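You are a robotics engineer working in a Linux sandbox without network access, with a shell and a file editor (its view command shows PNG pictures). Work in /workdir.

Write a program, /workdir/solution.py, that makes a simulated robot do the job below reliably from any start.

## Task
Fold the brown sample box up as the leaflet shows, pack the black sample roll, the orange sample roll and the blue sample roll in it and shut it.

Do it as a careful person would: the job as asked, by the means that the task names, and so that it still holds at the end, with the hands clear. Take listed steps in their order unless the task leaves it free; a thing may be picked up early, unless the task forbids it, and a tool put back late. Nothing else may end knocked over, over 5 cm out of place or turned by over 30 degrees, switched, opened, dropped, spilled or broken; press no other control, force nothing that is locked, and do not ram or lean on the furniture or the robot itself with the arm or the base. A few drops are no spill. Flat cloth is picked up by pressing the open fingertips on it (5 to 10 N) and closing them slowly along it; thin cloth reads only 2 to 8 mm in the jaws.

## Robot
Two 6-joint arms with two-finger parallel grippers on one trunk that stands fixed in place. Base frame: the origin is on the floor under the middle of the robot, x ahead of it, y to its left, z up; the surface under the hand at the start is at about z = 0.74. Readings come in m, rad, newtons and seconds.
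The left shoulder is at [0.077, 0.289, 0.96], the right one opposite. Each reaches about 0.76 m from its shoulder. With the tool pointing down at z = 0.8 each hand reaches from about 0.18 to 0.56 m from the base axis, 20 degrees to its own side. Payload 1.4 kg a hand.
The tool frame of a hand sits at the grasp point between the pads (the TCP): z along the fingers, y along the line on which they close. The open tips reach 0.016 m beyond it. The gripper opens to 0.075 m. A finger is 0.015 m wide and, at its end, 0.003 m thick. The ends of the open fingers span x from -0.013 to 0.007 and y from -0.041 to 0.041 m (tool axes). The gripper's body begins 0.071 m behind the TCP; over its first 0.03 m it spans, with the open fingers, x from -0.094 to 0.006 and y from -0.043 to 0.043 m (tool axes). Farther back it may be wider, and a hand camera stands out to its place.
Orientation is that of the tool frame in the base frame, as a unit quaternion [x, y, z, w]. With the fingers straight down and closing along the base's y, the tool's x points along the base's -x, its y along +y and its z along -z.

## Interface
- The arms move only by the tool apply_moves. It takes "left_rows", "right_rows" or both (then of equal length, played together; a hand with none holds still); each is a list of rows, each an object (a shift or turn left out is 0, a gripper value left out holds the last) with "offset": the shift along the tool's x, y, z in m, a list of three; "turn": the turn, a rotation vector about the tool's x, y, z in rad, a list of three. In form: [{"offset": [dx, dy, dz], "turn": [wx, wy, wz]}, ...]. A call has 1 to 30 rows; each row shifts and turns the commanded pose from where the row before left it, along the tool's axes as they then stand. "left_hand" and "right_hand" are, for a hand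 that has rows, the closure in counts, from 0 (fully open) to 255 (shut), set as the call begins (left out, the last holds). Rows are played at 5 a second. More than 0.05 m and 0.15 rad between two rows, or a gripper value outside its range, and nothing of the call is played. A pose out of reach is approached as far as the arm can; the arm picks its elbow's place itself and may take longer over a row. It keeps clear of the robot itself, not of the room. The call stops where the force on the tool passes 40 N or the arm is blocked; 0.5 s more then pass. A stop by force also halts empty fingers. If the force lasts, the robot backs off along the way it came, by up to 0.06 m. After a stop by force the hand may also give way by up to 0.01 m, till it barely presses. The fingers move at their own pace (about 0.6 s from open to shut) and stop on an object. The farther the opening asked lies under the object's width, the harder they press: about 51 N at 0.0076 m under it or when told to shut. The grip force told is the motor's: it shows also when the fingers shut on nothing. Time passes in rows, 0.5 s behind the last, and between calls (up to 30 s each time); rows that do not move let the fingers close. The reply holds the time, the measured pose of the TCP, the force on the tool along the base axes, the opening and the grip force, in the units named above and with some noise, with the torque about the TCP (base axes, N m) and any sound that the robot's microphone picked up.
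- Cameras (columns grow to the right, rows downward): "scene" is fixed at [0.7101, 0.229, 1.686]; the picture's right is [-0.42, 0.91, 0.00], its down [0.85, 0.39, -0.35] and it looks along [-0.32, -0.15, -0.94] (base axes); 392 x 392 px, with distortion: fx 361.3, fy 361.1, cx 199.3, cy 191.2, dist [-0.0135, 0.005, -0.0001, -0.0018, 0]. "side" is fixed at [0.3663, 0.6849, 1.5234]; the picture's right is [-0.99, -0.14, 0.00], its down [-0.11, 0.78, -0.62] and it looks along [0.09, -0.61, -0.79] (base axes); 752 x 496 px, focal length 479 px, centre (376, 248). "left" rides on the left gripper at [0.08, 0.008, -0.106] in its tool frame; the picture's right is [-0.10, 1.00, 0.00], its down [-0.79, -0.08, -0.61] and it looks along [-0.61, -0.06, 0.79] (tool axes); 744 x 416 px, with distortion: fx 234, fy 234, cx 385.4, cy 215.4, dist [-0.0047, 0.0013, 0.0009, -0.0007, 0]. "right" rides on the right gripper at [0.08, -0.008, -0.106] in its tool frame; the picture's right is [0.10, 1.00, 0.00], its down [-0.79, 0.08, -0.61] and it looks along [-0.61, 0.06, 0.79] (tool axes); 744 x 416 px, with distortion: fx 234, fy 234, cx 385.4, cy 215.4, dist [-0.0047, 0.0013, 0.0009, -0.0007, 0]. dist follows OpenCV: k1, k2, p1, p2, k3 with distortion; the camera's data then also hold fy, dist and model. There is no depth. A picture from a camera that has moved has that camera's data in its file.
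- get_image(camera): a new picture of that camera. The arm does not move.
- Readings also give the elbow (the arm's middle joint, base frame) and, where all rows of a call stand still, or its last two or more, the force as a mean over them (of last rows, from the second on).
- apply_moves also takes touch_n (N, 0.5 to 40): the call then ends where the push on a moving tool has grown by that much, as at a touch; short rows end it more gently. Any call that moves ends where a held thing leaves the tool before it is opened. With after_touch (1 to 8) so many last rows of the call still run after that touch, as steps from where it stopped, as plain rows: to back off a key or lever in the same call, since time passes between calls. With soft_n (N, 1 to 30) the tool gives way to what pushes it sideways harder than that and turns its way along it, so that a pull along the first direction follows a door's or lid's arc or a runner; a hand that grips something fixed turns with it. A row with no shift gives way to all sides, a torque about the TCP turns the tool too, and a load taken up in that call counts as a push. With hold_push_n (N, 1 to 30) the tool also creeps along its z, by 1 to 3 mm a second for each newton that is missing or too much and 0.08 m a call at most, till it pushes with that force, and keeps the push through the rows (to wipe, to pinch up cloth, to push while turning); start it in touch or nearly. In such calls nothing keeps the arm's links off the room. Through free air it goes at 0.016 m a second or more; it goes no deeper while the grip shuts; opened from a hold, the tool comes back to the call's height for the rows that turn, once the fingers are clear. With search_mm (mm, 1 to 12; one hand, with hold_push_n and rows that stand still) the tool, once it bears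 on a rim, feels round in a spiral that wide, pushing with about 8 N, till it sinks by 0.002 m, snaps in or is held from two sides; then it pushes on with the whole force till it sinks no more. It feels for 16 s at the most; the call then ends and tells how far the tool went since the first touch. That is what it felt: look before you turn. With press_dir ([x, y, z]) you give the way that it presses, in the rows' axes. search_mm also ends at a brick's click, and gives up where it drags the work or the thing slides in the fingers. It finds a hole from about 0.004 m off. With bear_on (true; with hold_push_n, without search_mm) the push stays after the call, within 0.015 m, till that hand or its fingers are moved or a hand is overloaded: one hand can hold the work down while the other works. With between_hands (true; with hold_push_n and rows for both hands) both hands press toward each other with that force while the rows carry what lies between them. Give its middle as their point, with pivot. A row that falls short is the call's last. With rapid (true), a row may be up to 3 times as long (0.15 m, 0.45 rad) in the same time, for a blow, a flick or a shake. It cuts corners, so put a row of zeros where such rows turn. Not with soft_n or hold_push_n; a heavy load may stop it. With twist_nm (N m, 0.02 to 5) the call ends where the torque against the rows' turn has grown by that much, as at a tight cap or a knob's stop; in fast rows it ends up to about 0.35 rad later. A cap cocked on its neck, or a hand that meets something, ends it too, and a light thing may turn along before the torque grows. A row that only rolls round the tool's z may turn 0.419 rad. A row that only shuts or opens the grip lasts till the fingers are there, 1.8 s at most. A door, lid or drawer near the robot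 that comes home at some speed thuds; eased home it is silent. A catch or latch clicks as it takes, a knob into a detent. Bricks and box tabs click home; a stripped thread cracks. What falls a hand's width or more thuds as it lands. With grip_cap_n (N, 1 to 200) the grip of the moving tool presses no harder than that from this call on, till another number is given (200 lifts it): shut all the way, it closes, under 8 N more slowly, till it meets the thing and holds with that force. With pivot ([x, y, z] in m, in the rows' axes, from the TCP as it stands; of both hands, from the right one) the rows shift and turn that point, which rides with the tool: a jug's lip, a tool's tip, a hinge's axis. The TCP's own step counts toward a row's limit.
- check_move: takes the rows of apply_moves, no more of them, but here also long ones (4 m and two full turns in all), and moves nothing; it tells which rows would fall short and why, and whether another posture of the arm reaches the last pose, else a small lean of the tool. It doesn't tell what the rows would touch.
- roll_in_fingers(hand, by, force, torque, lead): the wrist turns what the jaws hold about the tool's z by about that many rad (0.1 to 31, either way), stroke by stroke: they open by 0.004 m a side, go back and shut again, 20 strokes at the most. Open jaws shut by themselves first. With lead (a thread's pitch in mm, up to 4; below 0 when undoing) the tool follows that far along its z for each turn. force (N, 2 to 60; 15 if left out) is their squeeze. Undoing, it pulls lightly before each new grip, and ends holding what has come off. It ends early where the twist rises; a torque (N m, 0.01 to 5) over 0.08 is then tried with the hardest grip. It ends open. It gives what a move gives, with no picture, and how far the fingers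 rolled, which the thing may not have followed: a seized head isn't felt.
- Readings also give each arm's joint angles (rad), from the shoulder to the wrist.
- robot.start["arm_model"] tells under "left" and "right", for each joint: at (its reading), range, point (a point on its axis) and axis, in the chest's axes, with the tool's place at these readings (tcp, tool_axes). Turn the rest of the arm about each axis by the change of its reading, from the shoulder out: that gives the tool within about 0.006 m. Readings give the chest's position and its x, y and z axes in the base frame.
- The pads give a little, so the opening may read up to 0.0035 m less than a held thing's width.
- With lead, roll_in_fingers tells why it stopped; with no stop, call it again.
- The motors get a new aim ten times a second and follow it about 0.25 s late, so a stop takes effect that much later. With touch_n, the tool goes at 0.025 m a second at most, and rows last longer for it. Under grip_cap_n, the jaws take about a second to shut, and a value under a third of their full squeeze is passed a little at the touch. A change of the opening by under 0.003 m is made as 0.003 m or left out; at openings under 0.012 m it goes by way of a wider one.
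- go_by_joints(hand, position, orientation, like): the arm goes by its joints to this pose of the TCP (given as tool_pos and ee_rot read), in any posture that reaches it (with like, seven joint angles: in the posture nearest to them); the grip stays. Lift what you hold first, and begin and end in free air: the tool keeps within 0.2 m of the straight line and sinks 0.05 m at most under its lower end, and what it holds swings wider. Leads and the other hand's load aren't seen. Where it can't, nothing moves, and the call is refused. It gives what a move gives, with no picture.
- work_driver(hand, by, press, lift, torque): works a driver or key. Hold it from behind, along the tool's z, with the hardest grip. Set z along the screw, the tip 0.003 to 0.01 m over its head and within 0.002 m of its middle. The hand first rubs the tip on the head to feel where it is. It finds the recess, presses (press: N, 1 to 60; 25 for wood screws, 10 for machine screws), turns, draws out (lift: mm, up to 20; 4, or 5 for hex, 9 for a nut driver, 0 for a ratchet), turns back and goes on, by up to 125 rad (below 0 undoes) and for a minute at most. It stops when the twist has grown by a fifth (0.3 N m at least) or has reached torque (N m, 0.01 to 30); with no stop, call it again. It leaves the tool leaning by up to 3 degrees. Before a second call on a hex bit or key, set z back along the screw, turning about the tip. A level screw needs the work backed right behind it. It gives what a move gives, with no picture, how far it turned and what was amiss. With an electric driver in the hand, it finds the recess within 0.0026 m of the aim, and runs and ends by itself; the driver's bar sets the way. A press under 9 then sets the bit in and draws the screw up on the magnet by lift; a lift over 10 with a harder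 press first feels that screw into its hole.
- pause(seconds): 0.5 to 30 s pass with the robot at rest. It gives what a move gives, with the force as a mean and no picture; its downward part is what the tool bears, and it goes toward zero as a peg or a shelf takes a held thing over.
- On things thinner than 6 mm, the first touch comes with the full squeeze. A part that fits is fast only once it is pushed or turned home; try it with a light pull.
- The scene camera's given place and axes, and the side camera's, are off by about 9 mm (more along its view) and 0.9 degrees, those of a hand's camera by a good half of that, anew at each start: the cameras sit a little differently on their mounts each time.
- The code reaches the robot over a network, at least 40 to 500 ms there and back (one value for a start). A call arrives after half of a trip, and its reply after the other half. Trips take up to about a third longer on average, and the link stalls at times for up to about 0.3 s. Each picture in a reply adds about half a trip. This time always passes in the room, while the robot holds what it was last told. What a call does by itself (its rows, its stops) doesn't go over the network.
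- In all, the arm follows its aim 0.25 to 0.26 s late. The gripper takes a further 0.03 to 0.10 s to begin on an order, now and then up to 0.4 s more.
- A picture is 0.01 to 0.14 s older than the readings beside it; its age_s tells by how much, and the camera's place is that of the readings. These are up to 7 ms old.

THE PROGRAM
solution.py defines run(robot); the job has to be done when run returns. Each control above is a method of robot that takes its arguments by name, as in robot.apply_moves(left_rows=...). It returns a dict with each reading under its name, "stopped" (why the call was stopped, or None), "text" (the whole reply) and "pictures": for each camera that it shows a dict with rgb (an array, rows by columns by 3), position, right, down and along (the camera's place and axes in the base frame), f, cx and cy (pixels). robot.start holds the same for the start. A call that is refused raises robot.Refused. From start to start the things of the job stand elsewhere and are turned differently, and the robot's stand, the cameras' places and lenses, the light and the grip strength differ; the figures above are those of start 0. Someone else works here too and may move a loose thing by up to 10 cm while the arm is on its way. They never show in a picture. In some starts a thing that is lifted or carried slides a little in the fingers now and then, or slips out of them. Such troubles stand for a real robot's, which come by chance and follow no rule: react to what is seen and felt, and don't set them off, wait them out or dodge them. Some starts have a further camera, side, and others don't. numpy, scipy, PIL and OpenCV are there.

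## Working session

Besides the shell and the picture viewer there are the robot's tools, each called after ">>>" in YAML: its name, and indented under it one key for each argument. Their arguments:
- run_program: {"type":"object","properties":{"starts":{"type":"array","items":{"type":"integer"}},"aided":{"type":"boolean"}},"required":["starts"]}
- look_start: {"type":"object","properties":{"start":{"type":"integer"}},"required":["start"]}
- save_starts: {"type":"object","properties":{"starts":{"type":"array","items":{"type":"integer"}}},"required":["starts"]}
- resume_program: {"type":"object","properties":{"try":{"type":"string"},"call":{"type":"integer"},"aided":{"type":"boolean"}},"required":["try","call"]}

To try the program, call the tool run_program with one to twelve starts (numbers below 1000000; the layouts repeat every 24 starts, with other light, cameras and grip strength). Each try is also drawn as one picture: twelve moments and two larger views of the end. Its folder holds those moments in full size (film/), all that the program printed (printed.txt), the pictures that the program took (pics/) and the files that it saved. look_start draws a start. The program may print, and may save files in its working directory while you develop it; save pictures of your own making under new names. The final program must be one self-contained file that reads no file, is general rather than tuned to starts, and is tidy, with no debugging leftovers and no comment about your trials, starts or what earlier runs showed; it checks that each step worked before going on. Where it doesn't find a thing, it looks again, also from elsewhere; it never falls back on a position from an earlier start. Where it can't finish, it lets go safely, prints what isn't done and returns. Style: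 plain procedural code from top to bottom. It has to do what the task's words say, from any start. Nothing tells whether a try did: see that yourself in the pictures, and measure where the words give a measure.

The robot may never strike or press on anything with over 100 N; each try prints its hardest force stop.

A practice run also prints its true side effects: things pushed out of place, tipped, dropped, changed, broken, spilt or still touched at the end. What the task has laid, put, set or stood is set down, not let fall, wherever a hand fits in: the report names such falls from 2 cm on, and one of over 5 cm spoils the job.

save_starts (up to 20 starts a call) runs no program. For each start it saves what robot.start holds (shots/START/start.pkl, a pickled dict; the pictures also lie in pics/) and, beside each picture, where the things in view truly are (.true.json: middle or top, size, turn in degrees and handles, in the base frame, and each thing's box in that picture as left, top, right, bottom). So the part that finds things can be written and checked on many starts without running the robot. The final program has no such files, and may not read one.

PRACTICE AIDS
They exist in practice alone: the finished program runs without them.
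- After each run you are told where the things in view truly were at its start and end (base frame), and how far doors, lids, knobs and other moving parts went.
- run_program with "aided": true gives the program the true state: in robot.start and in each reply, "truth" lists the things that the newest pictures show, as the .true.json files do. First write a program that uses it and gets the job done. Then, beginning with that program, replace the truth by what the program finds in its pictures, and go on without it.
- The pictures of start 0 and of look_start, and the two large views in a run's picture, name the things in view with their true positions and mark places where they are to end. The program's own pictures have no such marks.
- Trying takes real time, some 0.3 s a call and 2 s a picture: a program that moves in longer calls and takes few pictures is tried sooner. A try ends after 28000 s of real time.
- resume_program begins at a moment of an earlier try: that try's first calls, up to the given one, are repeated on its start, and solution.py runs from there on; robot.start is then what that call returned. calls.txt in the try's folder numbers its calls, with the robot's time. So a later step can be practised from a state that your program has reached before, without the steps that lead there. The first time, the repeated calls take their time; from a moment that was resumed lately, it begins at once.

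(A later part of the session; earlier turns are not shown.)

>>> run_program:
  starts: [3,7,21,8]
  aided: true

```text
start 3: the program ran to its end; ended at 475 s after 249 calls; force stops 0; side effects: sample box inner is still touched; sample box left front ear is still touched; picture: runs/065_start3/film.png
truly, at the start (base frame, m): brown sample box middle [0.458, 0.199, 0.741], turned 0.0 degrees; black sample roll middle [0.396, -0.215, 0.752], turned 131.0 degrees; brown sample box inside top [0.458, 0.201, 0.743], turned 0.0 degrees; orange sample roll middle [0.485, -0.204, 0.752], turned -138.0 degrees; blue sample roll middle [0.638, -0.142, 0.752], turned -141.0 degrees; brown sample box left side middle [0.357, 0.2, 0.741], turned to 0.0 degrees (shut 90.0, open 0.0); brown sample box left front ear middle [0.357, 0.093, 0.741], turned to 0.0 degrees (shut 90.0, open 0.0); brown sample box left back ear middle [0.358, 0.305, 0.741], turned to 0.0 degrees (shut 90.0, open 0.0); brown sample box front wall middle [0.458, 0.093, 0.741], turned to -0.0 degrees (shut 90.0, open 0.0); brown sample box back wall middle [0.459, 0.305, 0.741], turned to -0.0 degrees (shut 90.0, open 0.0); brown sample box wall top middle [0.457, 0.071, 0.741], turned to 0.0 degrees (shut 90.0, open 0.0); brown sample box inner wall middle [0.457, 0.049, 0.741], turned to 0.0 degrees (shut 90.0, open 0.0); brown sample box right side middle [0.559, 0.199, 0.741], turned to 0.0 degrees (shut 90.0, open 0.0); brown sample box left lid wing middle [0.368, 0.409, 0.741], turned to 0.0 degrees (shut 90.0, open 0.0); brown sample box right front ear middle [0.558, 0.092, 0.741], turned to 0.0 degrees (shut 90.0, open 0.0); brown sample box right back ear middle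 [0.559, 0.304, 0.741], turned to 0.0 degrees (shut 90.0, open 0.0)
truly, at the end (base frame, m): brown sample box middle [0.382, 0.03, 0.768], turned 17.0 degrees; black sample roll middle [0.394, -0.17, 0.752], turned 134.0 degrees; brown sample box inside top [0.381, 0.032, 0.769], turned 17.0 degrees; orange sample roll middle [0.485, -0.204, 0.752], turned -138.0 degrees; blue sample roll middle [0.638, -0.142, 0.752], turned -141.0 degrees; brown sample box left front ear middle [0.349, -0.066, 0.802], turned to 83.7 degrees (shut 90.0, open 0.0); brown sample box right front ear middle [0.464, -0.031, 0.794], turned to 85.5 degrees (shut 90.0, open 0.0); brown sample box front wall middle [0.41, -0.059, 0.795], turned to 60.8 degrees (shut 90.0, open 0.0); brown sample box wall top middle [0.414, -0.067, 0.815], turned to 1.1 degrees (shut 90.0, open 0.0); brown sample box right side middle [0.461, 0.056, 0.782], turned to 86.4 degrees (shut 90.0, open 0.0); brown sample box inner wall middle [0.417, -0.074, 0.836], turned to 0.7 degrees (shut 90.0, open 0.0); brown sample box left side middle [0.302, 0.009, 0.791], turned to 83.1 degrees (shut 90.0, open 0.0); brown sample box right back ear middle [0.416, 0.13, 0.775], turned to 89.1 degrees (shut 90.0, open 0.0); brown sample box back wall middle [0.351, 0.131, 0.757], turned to 1.5 degrees (shut 90.0, open 0.0); brown sample box left back ear middle [0.299, 0.094, 0.783], turned to 90.2 degrees (shut 90.0, open 0.0); brown sample box right lid wing middle [0.409, 0.256, 0.746], turned to 0.1 degrees (shut 90.0, open 0.0)
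truly, parts that move: brown sample box left side turns from 90 (shut) to 0 (open) degrees: 0 at the start, 0 to 149.9 on the way, 83.1 at the end; brown sample box left front ear turns from 90 (shut) to 0 (open) degrees: 0 at the start, -36.1 to 144.8 on the way, 83.7 at the end; brown sample box left back ear turns from 90 (shut) to 0 (open) degrees: 0 at the start, -36.8 to 151 on the way, 90.2 at the end; brown sample box front wall turns from 90 (shut) to 0 (open) degrees: -0 at the start, -0 to 90.6 on the way, 60.8 at the end; brown sample box back wall turns from 90 (shut) to 0 (open) degrees: -0 at the start, -6.4 to 14 on the way, 1.5 at the end; brown sample box wall top turns from 90 (shut) to 0 (open) degrees: 0 at the start, -1.9 to 6.6 on the way, 1.1 at the end; brown sample box inner wall turns from 90 (shut) to 0 (open) degrees: 0 at the start, -2 to 5.6 on the way, 0.7 at the end; brown sample box right side turns from 90 (shut) to 0 (open) degrees: 0 at the start, 0 to 150 on the way, 86.4 at the end

start 7: the program ran to its end; ended at 587 s after 311 calls; force stops 2, the hardest at 45 N; side effects: sample box inner is still touched; picture: runs/065_start7/film.png
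truly, at the start (base frame, m): brown sample box middle [0.407, -0.028, 0.741], turned -30.0 degrees; black sample roll middle [0.361, -0.279, 0.752], turned 122.0 degrees; brown sample box inside top [0.407, -0.027, 0.743], turned -30.0 degrees; orange sample roll middle [0.537, -0.268, 0.752], turned 5.0 degrees; blue sample roll middle [0.618, -0.199, 0.752], turned -168.0 degrees; brown sample box left side middle [0.319, 0.021, 0.741], turned to 0.0 degrees (shut 90.0, open 0.0); brown sample box left front ear middle [0.267, -0.072, 0.741], turned to 0.0 degrees (shut 90.0, open 0.0); brown sample box inner wall middle [0.332, -0.159, 0.741], turned to 0.0 degrees (shut 90.0, open 0.0); brown sample box left back ear middle [0.371, 0.112, 0.741], turned to 0.0 degrees (shut 90.0, open 0.0); brown sample box wall top middle [0.343, -0.14, 0.741], turned to 0.0 degrees (shut 90.0, open 0.0); brown sample box front wall middle [0.354, -0.12, 0.741], turned to -0.0 degrees (shut 90.0, open 0.0); brown sample box right front ear middle [0.441, -0.171, 0.741], turned to 0.0 degrees (shut 90.0, open 0.0); brown sample box back wall middle [0.459, 0.064, 0.741], turned to -0.0 degrees (shut 90.0, open 0.0); brown sample box left lid wing middle [0.43, 0.198, 0.741], turned to 0.0 degrees (shut 90.0, open 0.0); brown sample box right side middle [0.494, -0.078, 0.741], turned to 0.0 degrees (shut 90.0, open 0.0); brown sample box lid middle [0.508, 0.151, 0.741], turned to 0.0 degrees (shut 90.0, open 0.0)
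truly, at the end (base frame, m): brown sample box middle [0.39, 0.019, 0.741], turned 10.0 degrees; black sample roll middle [0.361, -0.279, 0.752], turned 122.0 degrees; brown sample box inside top [0.39, 0.02, 0.743], turned 10.0 degrees; orange sample roll middle [0.537, -0.268, 0.752], turned 5.0 degrees; blue sample roll middle [0.618, -0.199, 0.752], turned -168.0 degrees; brown sample box inner wall middle [0.405, -0.061, 0.795], turned to 2.5 degrees (shut 90.0, open 0.0); brown sample box wall top middle [0.408, -0.077, 0.78], turned to 65.5 degrees (shut 90.0, open 0.0); brown sample box front wall middle [0.407, -0.073, 0.76], turned to 69.8 degrees (shut 90.0, open 0.0); brown sample box left front ear middle [0.348, -0.075, 0.761], turned to 87.6 degrees (shut 90.0, open 0.0); brown sample box right front ear middle [0.462, -0.053, 0.76], turned to 88.2 degrees (shut 90.0, open 0.0); brown sample box right side middle [0.47, 0.033, 0.761], turned to 90.2 degrees (shut 90.0, open 0.0); brown sample box left side middle [0.309, 0.004, 0.761], turned to 88.5 degrees (shut 90.0, open 0.0); brown sample box right back ear middle [0.434, 0.112, 0.76], turned to 89.5 degrees (shut 90.0, open 0.0); brown sample box left back ear middle [0.316, 0.09, 0.761], turned to 89.2 degrees (shut 90.0, open 0.0); brown sample box back wall middle [0.371, 0.123, 0.741], turned to -0.0 degrees (shut 90.0, open 0.0); brown sample box right lid wing middle [0.442, 0.241, 0.742], turned to 0.1 degrees (shut 90.0, open 0.0)
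truly, parts that move: brown sample box left side turns from 90 (shut) to 0 (open) degrees: 0 at the start, -0.1 to 147.7 on the way, 88.5 at the end; brown sample box left front ear turns from 90 (shut) to 0 (open) degrees: 0 at the start, -27.8 to 144.4 on the way, 87.6 at the end; brown sample box inner wall turns from 90 (shut) to 0 (open) degrees: 0 at the start, -0.8 to 11.4 on the way, 2.5 at the end; brown sample box left back ear turns from 90 (shut) to 0 (open) degrees: 0 at the start, -27.8 to 150.5 on the way, 89.2 at the end; brown sample box wall top turns from 90 (shut) to 0 (open) degrees: 0 at the start, 0 to 96.6 on the way, 65.5 at the end; brown sample box front wall turns from 90 (shut) to 0 (open) degrees: -0 at the start, -0.8 to 100.6 on the way, 69.8 at the end; brown sample box right front ear turns from 90 (shut) to 0 (open) degrees: 0 at the start, -44.6 to 144.8 on the way, 88.2 at the end; brown sample box back wall turns from 90 (shut) to 0 (open) degrees: -0 at the start, -1.4 to 3.1 on the way, -0 at the end

start 21: the program ran to its end; ended at 512 s after 291 calls; force stops 0; side effects: sample box front is still touched; sample box inner is still touched; picture: runs/065_start21/film.png
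truly, at the start (base frame, m): brown sample box middle [0.473, 0.061, 0.741], turned -4.0 degrees; black sample roll middle [0.345, -0.242, 0.752], turned 69.0 degrees; brown sample box inside top [0.473, 0.062, 0.743], turned -4.0 degrees; orange sample roll middle [0.471, -0.336, 0.752], turned -123.0 degrees; blue sample roll middle [0.45, -0.189, 0.752], turned 76.0 degrees; brown sample box left side middle [0.372, 0.068, 0.741], turned to 0.0 degrees (shut 90.0, open 0.0); brown sample box left front ear middle [0.365, -0.039, 0.741], turned to 0.0 degrees (shut 90.0, open 0.0); brown sample box left back ear middle [0.38, 0.172, 0.741], turned to 0.0 degrees (shut 90.0, open 0.0); brown sample box front wall middle [0.465, -0.045, 0.741], turned to -0.0 degrees (shut 90.0, open 0.0); brown sample box wall top middle [0.464, -0.067, 0.741], turned to 0.0 degrees (shut 90.0, open 0.0); brown sample box back wall middle [0.48, 0.166, 0.741], turned to -0.0 degrees (shut 90.0, open 0.0); brown sample box inner wall middle [0.462, -0.089, 0.741], turned to 0.0 degrees (shut 90.0, open 0.0); brown sample box left lid wing middle [0.397, 0.276, 0.741], turned to 0.0 degrees (shut 90.0, open 0.0); brown sample box lid middle [0.487, 0.266, 0.741], turned to 0.0 degrees (shut 90.0, open 0.0); brown sample box right side middle [0.573, 0.054, 0.741], turned to 0.0 degrees (shut 90.0, open 0.0); brown sample box right front ear middle [0.565, -0.053, 0.741], turned to 0.0 degrees (shut 90.0, open 0.0)
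truly, at the end (base frame, m): brown sample box middle [0.407, 0.032, 0.778], turned 5.0 degrees; black sample roll middle [0.345, -0.242, 0.752], turned 69.0 degrees; brown sample box inside top [0.407, 0.034, 0.78], turned 5.0 degrees; orange sample roll middle [0.471, -0.336, 0.752], turned -123.0 degrees; blue sample roll middle [0.454, -0.205, 0.752], turned 80.0 degrees; brown sample box left front ear middle [0.356, -0.053, 0.812], turned to 85.7 degrees (shut 90.0, open 0.0); brown sample box right front ear middle [0.474, -0.042, 0.812], turned to 86.4 degrees (shut 90.0, open 0.0); brown sample box front wall middle [0.416, -0.06, 0.811], turned to 57.2 degrees (shut 90.0, open 0.0); brown sample box inner wall middle [0.415, -0.047, 0.832], turned to 82.9 degrees (shut 90.0, open 0.0); brown sample box wall top middle [0.417, -0.066, 0.832], turned to 39.1 degrees (shut 90.0, open 0.0); brown sample box left side middle [0.325, 0.028, 0.797], turned to 87.6 degrees (shut 90.0, open 0.0); brown sample box right side middle [0.489, 0.043, 0.797], turned to 87.6 degrees (shut 90.0, open 0.0); brown sample box left back ear middle [0.339, 0.112, 0.784], turned to 89.9 degrees (shut 90.0, open 0.0); brown sample box right back ear middle [0.46, 0.123, 0.784], turned to 89.4 degrees (shut 90.0, open 0.0); brown sample box back wall middle [0.398, 0.136, 0.761], turned to 2.3 degrees (shut 90.0, open 0.0); leaflet middle [0.757, 0.035, 0.873], turned -88.0 degrees
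truly, parts that move: brown sample box left side turns from 90 (shut) to 0 (open) degrees: 0 at the start, 0 to 147.5 on the way, 87.6 at the end; brown sample box left front ear turns from 90 (shut) to 0 (open) degrees: 0 at the start, -27.8 to 144 on the way, 85.7 at the end; brown sample box left back ear turns from 90 (shut) to 0 (open) degrees: 0 at the start, -27.8 to 150.6 on the way, 89.9 at the end; brown sample box front wall turns from 90 (shut) to 0 (open) degrees: -0 at the start, -0.1 to 93.2 on the way, 57.2 at the end; brown sample box wall top turns from 90 (shut) to 0 (open) degrees: 0 at the start, 0 to 68.2 on the way, 39.1 at the end; brown sample box back wall turns from 90 (shut) to 0 (open) degrees: -0 at the start, -6.8 to 13.8 on the way, 2.3 at the end; brown sample box inner wall turns from 90 (shut) to 0 (open) degrees: 0 at the start, 0 to 113.1 on the way, 82.9 at the end; brown sample box left lid wing turns from 90 (shut) to 0 (open) degrees: 0 at the start, 0 to 1.4 on the way, 1.3 at the end

start 8: the program ran to its end; ended at 594 s after 278 calls; force stops 1, the hardest at 40 N; side effects: none; picture: runs/065_start8/film.png
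truly, at the start (base frame, m): brown sample box middle [0.438, 0.066, 0.741], turned 10.0 degrees; black sample roll middle [0.431, -0.226, 0.752], turned 157.0 degrees; brown sample box inside top [0.437, 0.067, 0.743], turned 10.0 degrees; orange sample roll middle [0.631, -0.077, 0.752], turned -24.0 degrees; blue sample roll middle [0.539, -0.205, 0.752], turned -5.0 degrees; brown sample box left side middle [0.338, 0.049, 0.741], turned to 0.0 degrees (shut 90.0, open 0.0); brown sample box left back ear middle [0.321, 0.153, 0.741], turned to 0.0 degrees (shut 90.0, open 0.0); brown sample box back wall middle [0.42, 0.17, 0.741], turned to -0.0 degrees (shut 90.0, open 0.0); brown sample box left front ear middle [0.357, -0.056, 0.741], turned to 0.0 degrees (shut 90.0, open 0.0); brown sample box inner wall middle [0.463, -0.082, 0.741], turned to 0.0 degrees (shut 90.0, open 0.0); brown sample box wall top middle [0.459, -0.061, 0.741], turned to 0.0 degrees (shut 90.0, open 0.0); brown sample box front wall middle [0.455, -0.038, 0.741], turned to -0.0 degrees (shut 90.0, open 0.0); brown sample box left lid wing middle [0.313, 0.257, 0.741], turned to 0.0 degrees (shut 90.0, open 0.0); brown sample box lid middle [0.403, 0.269, 0.741], turned to 0.0 degrees (shut 90.0, open 0.0); brown sample box right side middle [0.537, 0.083, 0.741], turned to 0.0 degrees (shut 90.0, open 0.0); brown sample box right back ear middle [0.519, 0.186, 0.741], turned to 0.0 degrees (shut 90.0, open 0.0)
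truly, at the end (base frame, m): brown sample box middle [0.377, 0.037, 0.742], turned 32.0 degrees; black sample roll middle [0.422, -0.242, 0.752], turned 150.0 degrees; brown sample box inside top [0.376, 0.039, 0.743], turned 32.0 degrees; orange sample roll middle [0.631, -0.077, 0.752], turned -24.0 degrees; blue sample roll middle [0.539, -0.205, 0.752], turned -5.0 degrees; brown sample box left front ear middle [0.37, -0.067, 0.763], turned to 84.8 degrees (shut 90.0, open 0.0); brown sample box front wall middle [0.432, -0.052, 0.742], turned to 0.1 degrees (shut 90.0, open 0.0); brown sample box wall top middle [0.444, -0.071, 0.742], turned to 0.0 degrees (shut 90.0, open 0.0); brown sample box inner wall middle [0.456, -0.09, 0.746], turned to 13.3 degrees (shut 90.0, open 0.0); brown sample box left side middle [0.305, -0.007, 0.76], turned to 82.2 degrees (shut 90.0, open 0.0); brown sample box right front ear middle [0.493, -0.013, 0.761], turned to 26.4 degrees (shut 90.0, open 0.0); brown sample box right side middle [0.446, 0.081, 0.761], turned to 88.0 degrees (shut 90.0, open 0.0); brown sample box right back ear middle [0.384, 0.14, 0.761], turned to 88.7 degrees (shut 90.0, open 0.0); brown sample box left back ear middle [0.279, 0.076, 0.763], turned to 88.5 degrees (shut 90.0, open 0.0); brown sample box back wall middle [0.321, 0.127, 0.741], turned to -0.0 degrees (shut 90.0, open 0.0); brown sample box lid middle [0.268, 0.213, 0.741], turned to 0.0 degrees (shut 90.0, open 0.0)
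truly, parts that move: brown sample box left side turns from 90 (shut) to 0 (open) degrees: 0 at the start, 0 to 150.6 on the way, 82.2 at the end; brown sample box left back ear turns from 90 (shut) to 0 (open) degrees: 0 at the start, -39.5 to 149.7 on the way, 88.5 at the end; brown sample box back wall turns from 90 (shut) to 0 (open) degrees: -0 at the start, -24.2 to 19.8 on the way, -0 at the end; brown sample box left front ear turns from 90 (shut) to 0 (open) degrees: 0 at the start, -38.9 to 145.1 on the way, 84.8 at the end; brown sample box inner wall turns from 90 (shut) to 0 (open) degrees: 0 at the start, 0 to 34.5 on the way, 13.3 at the end; brown sample box wall top turns from 90 (shut) to 0 (open) degrees: 0 at the start, -3.7 to 10.1 on the way, 0 at the end; brown sample box front wall turns from 90 (shut) to 0 (open) degrees: -0 at the start, -4.4 to 4.7 on the way, 0.1 at the end; brown sample box left lid wing turns from 90 (shut) to 0 (open) degrees: 0 at the start, 0 to 1.4 on the way, 0.5 at the end
```

```bash
cd /workdir; for s in 3 7; do echo == $s; sed -n '/MARK sides/,$p' runs/065_start$s/out.txt | cut -c1-150 | grep -v "  there"; done
```

```text
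== 3
83 MARK sides LS89 RS89 box 0.397 0.142 1
83 move_box_for LS89 RS89 LBE-19 RBE-19 box 0.397 0.142 1
ear 150 0 0.6
ear 150 1 0.58
hold 0 0.6
91 hold_down LS89 RS89 LBE-19 RBE-19 box 0.397 0.142 1 tip[-4,-116,2] w0.0 F[-1,0,19]
ear 150 0 0.6
98 take=True LS87 RS89 LBE-3 RBE-19 box 0.394 0.142 2 tip[-90,115,24] w2.0 F[0,-1,0]
103   settled LS90 RS89 LBE151 RBE-19 box 0.396 0.143 1 tilt1 tip[-67,55,24] w2.0 F[1,0,0]
108 ear LS90 RS89 LBE90 RBE-19 box 0.396 0.143 1 tip[-46,85,67] w25.0 F[3,-1,-2]
ear 150 1 0.58
117 take=True LS89 RS87 LBE90 RBE-4 box 0.397 0.143 1 tip[89,116,25] w2.0 F[0,1,2]
120   settled LS89 RS89 LBE90 RBE149 box 0.395 0.144 2 tip[65,54,25] w2.0 F[-3,0,0]
125 ear LS89 RS87 LBE90 RBE89 box 0.395 0.144 2 tip[42,85,63] w25.0 F[-3,1,-2]
128 MARK be LS89 RS87 LBE90 RBE89 box 0.395 0.144 2
138 take=True LS89 RS87 LFE-18 RFE-18 box 0.396 0.145 1 tip[84,29,23] w2.0 F[-1,0,0]
carry [ 0.3525  0.005  20.    ] 0.5
142 move_box_for LS89 RS88 LFE-18 RFE-18 box 0.361 0.015 20
ear 144 0 0.6
ear 144 0 0.47
hold 1 0.6
148 hold_down LS89 RS88 LFE-18 RFE-18 box 0.361 0.015 20 tip[-6,121,1] w0.0 F[-1,4,24]
ear 144 0 0.6
157 take=True LS89 RS88 RFE-18 box 0.358 0.013 19 tip[-91,-115,25] w2.0 F[-1,0,0]
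162   settled LS88 RS88 LFE144 RFE-18 box 0.358 0.012 19 tip[-63,-55,26] w2.0 F[-2,-1,2]
167 ear LS89 RS88 LFE86 RFE-18 box 0.358 0.012 19 tip[-38,-80,69] w25.0 F[-1,-1,-1]
ear 144 0 0.6
176 take=True LS89 RS87 LFE86 box 0.361 0.013 20 tip[89,-117,25] w2.0 F[-3,0,2]
181   settled LS89 RS86 LFE86 RFE144 box 0.361 0.013 20 tip[62,-56,27] w2.0 F[0,0,2]
186 ear LS89 RS87 LFE86 RFE85 box 0.361 0.013 20 tip[34,-87,70] w25.0 F[3,1,-1]
189 MARK fe LS89 RS87 LFE86 RFE85 box 0.361 0.013 20
189 move_box_for LS89 RS87 LFE86 RFE85 box 0.361 0.013 20
tip 15 0.48
198 take=True LS88 RS87 LFE86 RFE85 box 0.362 0.013 20 tip[-82,-50,18] w2.0 F[0,0,0]
199   tip LS88 RS87 LFE86 RFE85 FW10 box 0.362 0.010 21 tilt10 tip[-83,-55,24] w2.0 F[3,2,2]
200   tip LS88 RS87 LFE85 RFE85 FW21 box 0.363 0.006 21 tilt21 tip[-83,-60,30] w2.0 F[3,2,4]
201   tip LS88 RS87 LFE85 RFE85 FW32 box 0.366 -0.002 21 tilt33 tip[-83,-67,36] w2.0 F[2,3,6]
202   tip LS89 RS87 LFE85 RFE85 FW44 box 0.369 -0.011 21 tilt44 tip[-85,-74,39] w2.0 F[1,1,6]
203   tip LS89 RS87 LFE86 RFE85 FW55 box 0.374 -0.024 20 tilt55 tip[-86,-82,41] w2.0 F[-1,0,8]
carry [ 0.3775  0.03   20.    ] 0.59
209 tip_box LS87 RS87 LFE85 RFE85 FW30 box 0.371 0.013 19 tip[-83,-51,61] w35.0 F[0,0,-2]
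209 MARK strip LS87 RS87 LFE85 RFE85 FW30 box 0.371 0.013 19
209 move_box_for LS87 RS87 LFE85 RFE85 FW30 box 0.371 0.013 19
roll 0 0.6
hold 0 0.6
215 hold_down LS87 RS87 LFE85 RFE85 FW30 box 0.371 0.013 19 tip[-6,39,0] w0.0 F[0,3,27]
222   (18, 0, 0) [ -30. -180.   11.] LS87 RS87 LFE85 RFE85 FW30 box 0.371 0.013 19 tip[-2,-186,42] w49.6 F[-1,-3,13]
223   (36, 1, 1) [ -30. -169.   32.] LS87 RS87 LFE85 RFE85 FW30 box 0.371 0.013 19 tip[-12,-172,45] w50.0 F[3,-2,1]
224   (55, 3, 2) [ -30. -151.   50.] LS87 RS87 LFE85 RFE85 FW30 box 0.371 0.013 19 tip[-29,-145,54] w50.2 F[1,-1,0]
225   (76, 6, 4) [ -30. -124.   63.] LS87 RS87 LFE85 RFE85 FW40 box 0.371 0.013 19 tip[-31,-120,63] w50.2 F[4,-3,-2]
226   (88, 14, 9) [ -30. -102.   64.] LS87 RS87 LFE85 RFE85 FW48 WT5 IW4 box 0.371 0.013 19 tip[-33,-103,64] w50.3 F[-1,-5,1]
227   (89, 35, 12) [-30. -89.  60.] LS87 RS87 LFE85 RFE85 FW58 WT7 IW6 box 0.371 0.013 19 tip[-38,-88,56] w50.2 F[-1,-2,0]
228   ready 1.5 LS87 RS87 LFE86 RFE85 FW60 WT6 IW5 box 0.371 0.013 19 tip[-42,-88,45] w50.2 F[-2,-2,2]
229   down 1.5 LS87 RS87 LFE86 RFE85 FW57 WT5 IW5 box 0.371 0.013 19 tip[-60,-94,16] w50.2 F[-4,-4,11]
230 pinch LS87 RS86 LFE90 RFE90 FW90 box 0.371 0.013 19 tip[-56,-82,18] w5.3 F[-7,-3,12]
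232 aside LS87 RS86 LFE90 RFE90 FW91 box 0.371 0.013 19 tip[-50,-82,20] w6.1 F[-8,-1,20]
232 MARK pinch LS87 RS86 LFE90 RFE90 FW91 box 0.371 0.013 19
press 31 0.42
239   push 5 LS84 RS86 LFE90 RFE90 FW90 box 0.392 0.021 18 tip[59,-71,40] w0.0 F[1,0,5]
240   push 12 LS83 RS86 LFE90 RFE90 FW90 box 0.393 0.021 18 tip[55,-53,13] w0.0 F[-4,8,6]
241   push 20 LS83 RS86 LFE90 RFE90 FW90 box 0.393 0.021 18 tip[53,-43,5] w0.0 F[4,-1,12]
242   push 28 LS83 RS86 LFE90 RFE90 FW90 box 0.393 0.021 18 tip[51,-36,-1] w0.0 F[-2,8,18]
243   push 35 LS83 RS86 LFE90 RFE90 FW90 box 0.393 0.021 18 tip[50,-34,-3] w0.0 F[1,0,26]
249 MARK fw LS83 RS86 LFE84 RFE86 FW61 box 0.382 0.030 17 tilt7
== 7
97 MARK sides LS82 RS77 box 0.365 0.052 -9
97 move_box_for LS82 RS77 LBE-13 RBE-24 box 0.365 0.052 -9
ear 150 0 0.6
ear 75 1 -0.16
hold 0 0.6
105 hold_down LS82 RS77 LBE-13 RBE-24 box 0.365 0.052 -9 tip[-3,-117,3] w0.0 F[0,1,20]
ear 150 0 0.6
114 take=True LS80 RS77 RBE-24 box 0.364 0.052 -9 tip[-86,117,25] w2.0 F[0,0,0]
119   settled LS81 RS77 LBE150 RBE-24 box 0.364 0.052 -9 tip[-66,53,26] w2.0 F[-1,-5,6]
124 ear LS82 RS77 LBE90 RBE-24 box 0.364 0.052 -9 tip[-44,84,67] w24.6 F[-1,-1,-2]
ear 75 1 -0.13
133 take=True LS82 RS76 LBE90 RBE-8 box 0.366 0.052 -10 tip[97,117,21] w2.0 F[1,0,1]
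138   settled LS82 RS76 LBE89 RBE75 box 0.366 0.052 -10 tip[52,91,33] w2.0 F[3,-1,4]
143 ear LS82 RS76 LBE89 RBE41 box 0.366 0.052 -10 tip[69,113,64] w25.0 F[6,-2,-1]
ear 150 1 0.58
152 take=True LS82 RS73 LBE89 RBE56 box 0.367 0.053 -9 tip[62,105,32] w2.0 F[0,0,2]
157   settled LS82 RS74 LBE89 RBE151 box 0.367 0.053 -9 tip[72,50,31] w2.0 F[6,-9,5]
162 ear LS82 RS75 LBE89 RBE90 box 0.367 0.053 -9 tip[60,84,66] w25.0 F[-4,1,-1]
165 MARK be LS82 RS75 LBE89 RBE90 box 0.366 0.053 -9
174 take=True LS82 RS74 LFE-13 RFE-18 box 0.368 0.053 -10 tip[86,-29,19] w2.0 F[1,1,1]
carry [ 0.3275 -0.045  15.    ] 0.28
178 move_box_for LS82 RS74 LFE-13 RFE-18 box 0.324 -0.056 13
ear 144 3 0.35
ear 144 0 0.19
hold 95 0.38
186 hold_down LS82 RS74 LFE-13 RFE-18 box 0.324 -0.056 13 tip[3,117,1] w0.0 F[-2,3,24]
ear 144 3 0.35
195 take=True LS82 RS74 RFE-18 box 0.322 -0.057 12 tip[-87,-114,24] w2.0 F[1,0,0]
200   settled LS82 RS74 LFE144 RFE-18 box 0.322 -0.057 12 tip[-64,-57,27] w2.0 F[1,2,-1]
205 ear LS83 RS74 LFE86 RFE-18 box 0.322 -0.057 12 tip[-39,-82,72] w25.0 F[-4,-1,0]
ear 144 0 0.28
214 take=True LS83 RS73 LFE86 RFE-3 box 0.324 -0.057 13 tip[95,-116,26] w2.0 F[-1,-1,3]
219   settled LS83 RS74 LFE86 RFE144 box 0.324 -0.057 13 tip[71,-57,32] w2.0 F[-1,0,5]
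224 ear LS83 RS75 LFE86 RFE86 box 0.324 -0.057 13 tip[51,-84,76] w25.0 F[0,0,-3]
227 MARK fe LS83 RS75 LFE86 RFE86 box 0.324 -0.057 13
236 take=True LS83 RS75 LFE86 RFE86 box 0.324 -0.057 13 tip[87,30,19] w2.0 F[0,0,0]
carry [ 0.39  -0.045 15.   ] 0.56
240 move_box_for LS83 RS75 LFE86 RFE86 box 0.395 -0.048 16
tip 3 0.58
250 take=True LS82 RS75 LFE86 RFE86 box 0.395 -0.047 16 tip[-83,-47,17] w2.0 F[-2,-1,0]
251   tip LS83 RS75 LFE86 RFE86 FW10 box 0.394 -0.054 16 tilt10 tip[-84,-56,24] w2.0 F[2,4,1]
252   tip LS83 RS75 LFE86 RFE86 FW20 box 0.395 -0.059 17 tilt21 tip[-83,-62,32] w2.0 F[1,3,3]
253   tip LS83 RS75 LFE86 RFE86 FW32 box 0.397 -0.066 16 tilt32 tip[-82,-71,38] w2.0 F[-5,2,8]
254   tip LS83 RS75 LFE86 RFE85 FW43 box 0.401 -0.076 16 tilt43 tip[-82,-80,43] w2.0 F[1,1,8]
255   tip LS83 RS75 LFE86 RFE85 FW54 box 0.405 -0.088 16 tilt54 tip[-82,-90,45] w2.0 F[1,0,10]
carry [ 0.39  0.03 15.  ] 0.56
261 tip_box LS82 RS75 LFE86 RFE85 FW29 box 0.398 0.004 13 tip[-93,-31,57] w35.1 F[1,1,-2]
261 MARK strip LS82 RS75 LFE86 RFE85 FW29 box 0.398 0.004 13
261 move_box_for LS82 RS75 LFE86 RFE85 FW29 box 0.398 0.004 13
roll 0 0.6
hold 0 0.6
269 hold_down LS82 RS75 LFE86 RFE85 FW29 box 0.398 0.004 13 tip[-8,41,-4] w0.0 F[-4,0,29]
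276   (18, 0, 0) [ -30. -180.   11.] LS82 RS75 LFE86 RFE85 FW29 box 0.398 0.004 12 tip[-26,-190,17] w49.9 F[0,-1,3]
277   (36, 1, 1) [ -30. -169.   32.] LS82 RS75 LFE86 RFE85 FW36 box 0.398 0.004 12 tip[-28,-173,32] w49.9 F[2,0,-1]
278   (55, 3, 2) [ -30. -151.   50.] LS82 RS75 LFE86 RFE85 FW50 WT5 IW4 box 0.398 0.004 12 tip[-27,-154,52] w49.9 F[1,-2,-1]
279   (76, 6, 4) [ -30. -124.   63.] LS82 RS75 LFE86 RFE85 FW71 WT7 IW6 box 0.398 0.004 12 tip[-26,-126,64] w49.9 F[2,-3,0]
280   (88, 14, 9) [ -30. -102.   64.] LS82 RS75 LFE103 RFE97 FW92 WT9 IW6 box 0.398 0.004 12 tip[-27,-100,67] w49.9 F[-1,-5,4]
281   (89, 35, 12) [-30. -89.  60.] LS75 RS74 LFE133 RFE132 FW98 WT16 IW11 box 0.398 0.004 12 tip[-27,-88,68] w49.9 F[-2,-3,5]
282   ready 1.5 LS73 RS74 LFE137 RFE140 FW100 WT53 IW11 box 0.398 0.005 12 tip[-27,-77,59] w49.9 F[-2,-3,5]
283   down 1.5 LS74 RS74 LFE139 RFE140 FW101 WT59 IW11 box 0.398 0.005 12 tip[-31,-74,50] w49.9 F[-7,-6,27]
284   ready 0.0 LS74 RS74 LFE139 RFE139 FW100 WT60 IW11 box 0.398 0.005 12 tip[-27,-78,57] w49.9 F[2,1,5]
285   down 0.0 LS75 RS75 LFE142 RFE142 FW100 WT61 IW10 box 0.398 0.005 12 tip[-31,-75,50] w49.9 F[-7,-4,27]
286   ready -1.5 LS75 RS75 LFE140 RFE140 FW99 WT63 IW10 box 0.398 0.005 12 tip[-27,-79,56] w50.3 F[1,2,6]
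287   down -1.5 LS76 RS76 LFE142 RFE142 FW100 WT63 IW10 box 0.398 0.005 12 tip[-30,-78,50] w49.9 F[-7,-1,26]
288   ready -3.0 LS76 RS76 LFE132 RFE132 FW96 WT66 IW10 box 0.398 0.005 12 tip[-27,-82,57] w50.3 F[1,2,5]
289   down -3.0 LS78 RS78 LFE137 RFE137 FW97 WT66 IW10 box 0.399 0.005 12 tip[-31,-80,49] w49.9 F[-5,-1,26]
290   ready -4.5 LS78 RS78 LFE123 RFE123 FW91 WT70 IW10 box 0.399 0.005 12 tip[-27,-86,57] w50.3 F[3,3,6]
291   down -4.5 LS82 RS82 LFE131 RFE130 FW94 WT72 IW10 box 0.399 0.005 12 tip[-31,-82,49] w50.3 F[-6,0,25]
292 pinch LS85 RS86 LFE126 RFE126 FW92 WT84 box 0.399 0.005 12 tip[-25,-69,51] w0.0 F[-12,-2,29]
   | 294 stopped in row 2 (right hand): the force on the tool passed its limit at 45 N (t 
294 aside LS86 RS86 LFE90 RFE90 FW88 WT70 box 0.397 0.010 12 tip[-19,-65,67] w0.0 F[0,0,4]
294 MARK pinch LS86 RS86 LFE90 RFE90 FW88 WT70 box 0.397 0.010 12
press 14 0.06
301   push 5 LS90 RS90 LFE89 RFE89 FW85 WT96 IW8 box 0.397 0.010 12 tip[60,-79,43] w0.0 F[-1,1,8]
302   push 12 LS90 RS90 LFE89 RFE89 FW85 WT96 IW9 box 0.397 0.010 12 tip[60,-78,41] w0.0 F[-2,2,15]
303   push 20 LS90 RS90 LFE89 RFE89 FW85 WT97 IW9 box 0.397 0.010 12 tip[57,-75,37] w0.0 F[0,0,23]
   | 304 stopped in row 6 (left hand): the arm was blocked (hand on something outside); t 
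304   push 28 LS89 RS90 LFE89 RFE89 FW80 WT95 IW6 box 0.397 0.007 12 tip[59,-86,47] w0.0 F[-1,1,3]
   | 305 stopped in row 25 (left hand): the arm was blocked (hand on something outside);  
305   push 35 LS89 RS90 LFE89 RFE89 FW82 WT95 IW5 box 0.396 0.004 11 tip[57,-87,47] w0.0 F[0,2,2]
311 MARK fw LS88 RS90 LFE88 RFE88 FW71 WT66 box 0.390 0.018 10
```

```bash
cd /workdir; sed -n '/MARK strip/,$p' runs/065_start21/out.txt | cut -c1-150 | grep -v "  there"; echo == 7; sed -n '/MARK heaved/,/MARK sides/p' runs/065_start7/out.txt | cut -c1-150; echo == 8;  sed -n '/MARK be/,/MARK fe/p' runs/065_start8/out.txt | cut -c1-150; for s in 3 21 8; do grep -E "MARK (heaved|rs|sides)|settled" runs/065_start$s/out.txt | head -5| cut -c1-120; done
```

```text
245 MARK strip LS83 RS81 LFE85 RFE86 FW28 box 0.401 0.028 4
245 move_box_for LS83 RS81 LFE85 RFE86 FW28 box 0.401 0.028 4
roll 0 0.6
hold 0 0.6
253 hold_down LS83 RS81 LFE85 RFE86 FW28 box 0.401 0.028 4 tip[-4,35,-1] w0.0 F[0,1,24]
260   (18, 0, 0) [ -30. -180.   11.] LS83 RS81 LFE85 RFE86 FW28 box 0.401 0.028 4 tip[-32,-203,15] w50.0 F[-8,-9,17]
261   (36, 1, 1) [ -30. -169.   32.] LS83 RS81 LFE85 RFE86 FW34 box 0.401 0.028 4 tip[-33,-179,26] w50.0 F[-1,-3,-1]
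262   (55, 3, 2) [ -30. -151.   50.] LS83 RS81 LFE85 RFE86 FW53 WT6 IW5 box 0.401 0.028 4 tip[-30,-153,49] w50.0 F[-4,-3,0]
263   (76, 6, 4) [ -30. -124.   63.] LS83 RS81 LFE87 RFE87 FW78 WT7 IW5 box 0.401 0.028 4 tip[-30,-125,61] w50.0 F[-3,-4,-3]
264   (88, 14, 9) [ -30. -102.   64.] LS82 RS81 LFE104 RFE102 FW92 WT11 IW8 box 0.401 0.028 4 tip[-31,-106,64] w49.7 F[-3,-6,0]
265   (89, 35, 12) [-30. -89.  60.] LS82 RS81 LFE116 RFE111 FW93 WT37 IW12 box 0.401 0.028 4 tip[-32,-94,60] w49.7 F[-5,-7,4]
266   ready 1.5 LS82 RS81 LFE116 RFE111 FW93 WT63 IW12 box 0.401 0.028 4 tip[-31,-89,53] w50.0 F[-2,-6,5]
267   down 1.5 LS82 RS82 LFE117 RFE111 FW93 WT58 IW32 box 0.401 0.028 4 tip[-32,-90,48] w49.7 F[-5,-7,24]
268   ready 0.0 LS82 RS82 LFE108 RFE108 FW92 WT61 IW26 box 0.401 0.028 4 tip[-30,-90,50] w50.0 F[3,1,3]
269   down 0.0 LS82 RS82 LFE106 RFE106 FW92 WT54 IW45 box 0.401 0.028 4 tip[-31,-91,46] w49.7 F[-4,-6,24]
270   ready -1.5 LS83 RS83 LFE98 RFE98 FW91 WT58 IW37 box 0.401 0.028 4 tip[-29,-92,48] w50.0 F[2,1,2]
271   down -1.5 LS86 RS86 LFE89 RFE89 FW88 WT64 IW96 box 0.401 0.028 4 tip[-41,-98,9] w50.4 F[2,2,3]
272 pinch LS88 RS88 LFE90 RFE90 FW90 WT68 IW112 box 0.401 0.028 4 tip[-39,-88,12] w8.4 F[-4,-3,3]
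274 aside LS88 RS88 LFE90 RFE90 FW90 WT68 IW112 box 0.401 0.028 4 tip[-38,-87,14] w9.1 F[-2,1,5]
274 MARK pinch LS88 RS88 LFE90 RFE90 FW90 WT68 IW112 box 0.401 0.028 4
press 31 -0.06
281   push 5 LS88 RS88 LFE90 RFE90 FW90 WT67 IW113 box 0.404 0.031 4 tip[56,-77,36] w0.0 F[-8,7,3]
282   push 12 LS88 RS88 LFE90 RFE90 FW90 WT67 IW113 box 0.404 0.031 4 tip[56,-77,34] w0.0 F[-1,0,11]
283   push 20 LS88 RS88 LFE90 RFE90 FW90 WT67 IW113 box 0.404 0.031 4 tip[56,-76,32] w0.0 F[1,-2,18]
284   push 28 LS88 RS88 LFE90 RFE90 FW90 WT67 IW113 box 0.404 0.031 4 tip[55,-74,28] w0.0 F[0,-1,25]
   | 285 stopped in row 5 (left hand): the arm was blocked; the commanded pose is now the 
285   push 35 LS88 RS88 LFE90 RFE90 FW90 WT68 IW112 box 0.404 0.030 4 tip[55,-78,36] w0.0 F[-4,4,1]
291 MARK fw LS88 RS88 LFE86 RFE86 FW57 WT39 IW83 box 0.407 0.032 5 tilt10
== 7
64 MARK heaved LS38 RS78 box 0.370 -0.020 18 tilt3
carry [ 0.365 -0.02  20.   ] 0.59
66   there LS38 RS145 box 0.372 -0.016 21 tilt2 tip[75,8,34] w3.5 F[2,1,11]
   | 69  left hand out of reach, approached as far as the arm can: row 1 (row 1: the arm would meet the robot's body; short by 0.007 m and 0.017 rad)
69   settled LS38 RS150 box 0.370 -0.016 21 tilt2 tip[71,9,29] w2.7 F[3,-3,13]
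carry [ 0.465  0.055 10.   ] 0.52
   | 73 stopped in row 1 (left hand): the force on the tool passed its limit at 40 N (th 
75 fold_held_side LS38 RS76 box 0.449 0.045 14
75 MARK rs LS38 RS76 box 0.449 0.045 14
side 0 1.8
84 take=True LS52 RS76 box 0.454 0.047 15 tip[-92,-3,22] w2.0 F[0,1,0]
carry [ 0.3775  0.055  50.    ] 0.5
88   there LS142 RS77 box 0.391 0.059 51 tip[-56,-7,15] w2.3 F[-2,7,7]
91   settled LS146 RS77 box 0.385 0.056 52 tip[-63,-4,13] w2.0 F[1,-2,6]
carry [  0.3525   0.055  -10.    ] 0.49
97 fold_held_side LS82 RS77 box 0.365 0.052 -9
97 MARK sides LS82 RS77 box 0.365 0.052 -9
== 8
156 MARK be LS82 RS88 LBE89 RBE89 box 0.377 0.110 -7
166 take=True LS82 RS87 LFE-20 RFE-12 box 0.374 0.110 -7 tip[81,30,19] w2.1 F[-1,1,0]
carry [ 0.34  0.03 20.  ] 0.52
170 move_box_for LS82 RS87 LFE-20 RFE-12 box 0.337 0.033 19
ear 144 0 0.6
ear 144 0 0.6
hold 1 0.41
175 hold_down LS82 RS87 LFE-20 RFE-12 box 0.336 0.035 20 tilt4 tip[-4,118,3] w0.0 F[-1,4,26]
ear 144 0 0.6
184 take=True LS82 RS87 RFE-12 box 0.330 0.032 17 tilt4 tip[-95,-116,24] w1.8 F[-1,-1,0]
185   there LS82 RS87 LFE145 RFE-12 box 0.331 0.032 17 tilt1 tip[-63,-34,23] w2.1 F[1,4,2]
189   settled LS80 RS87 LFE144 RFE-12 box 0.332 0.031 18 tip[-64,-51,27] w2.1 F[1,8,5]
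194 ear LS81 RS87 LFE86 RFE-12 box 0.331 0.030 17 tilt1 tip[-50,-78,65] w24.9 F[3,1,-2]
ear 144 0 0.6
203 take=True LS81 RS86 LFE86 RFE4 box 0.335 0.031 19 tip[84,-120,34] w2.1 F[-2,-1,4]
204   there LS81 RS89 LFE86 RFE140 box 0.335 0.031 19 tilt1 tip[70,-67,38] w2.4 F[5,-4,7]
208   settled LS81 RS87 LFE86 RFE140 box 0.335 0.031 19 tip[64,-56,34] w2.1 F[1,0,12]
213 ear LS81 RS86 LFE86 RFE84 box 0.335 0.031 19 tilt1 tip[36,-94,62] w25.2 F[3,1,-2]
216 MARK fe LS81 RS86 LFE86 RFE84 box 0.335 0.030 19
51 MARK heaved LS34 RS79 box 0.406 0.186 4 tilt2
55   settled LS34 RS148 BW-6 box 0.412 0.181 7 tilt1 tip[66,18,19] w3.1 F[-4,0,16]
61 MARK rs LS34 RS89 box 0.471 0.182 5
77   settled LS148 RS89 box 0.366 0.137 57 tip[-66,-42,20] w2.4 F[1,2,10]
83 MARK sides LS89 RS89 box 0.397 0.142 1
57 MARK heaved LS33 RS79 box 0.376 0.120 -1 tilt1
62   settled LS33 RS147 box 0.420 0.116 1 tip[71,10,33] w2.4 F[-1,-3,12]
68 MARK rs LS33 RS86 box 0.458 0.121 6
85   settled LS146 RS86 box 0.338 0.141 54 tip[-65,5,15] w2.4 F[2,-1,4]
91 MARK sides LS88 RS86 box 0.395 0.137 -2
64 MARK heaved LS34 RS80 BW6 box 0.395 0.077 14
69   settled LS34 RS144 BW4 box 0.396 0.082 17 tip[66,18,16] w2.4 F[-1,1,6]
75 MARK rs LS34 RS88 BW5 box 0.462 0.098 9
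90   settled LS149 RS88 BW4 box 0.358 0.104 56 tip[-64,-41,11] w2.4 F[0,0,5]
96 MARK sides LS89 RS88 BW4 box 0.373 0.104 -4
```

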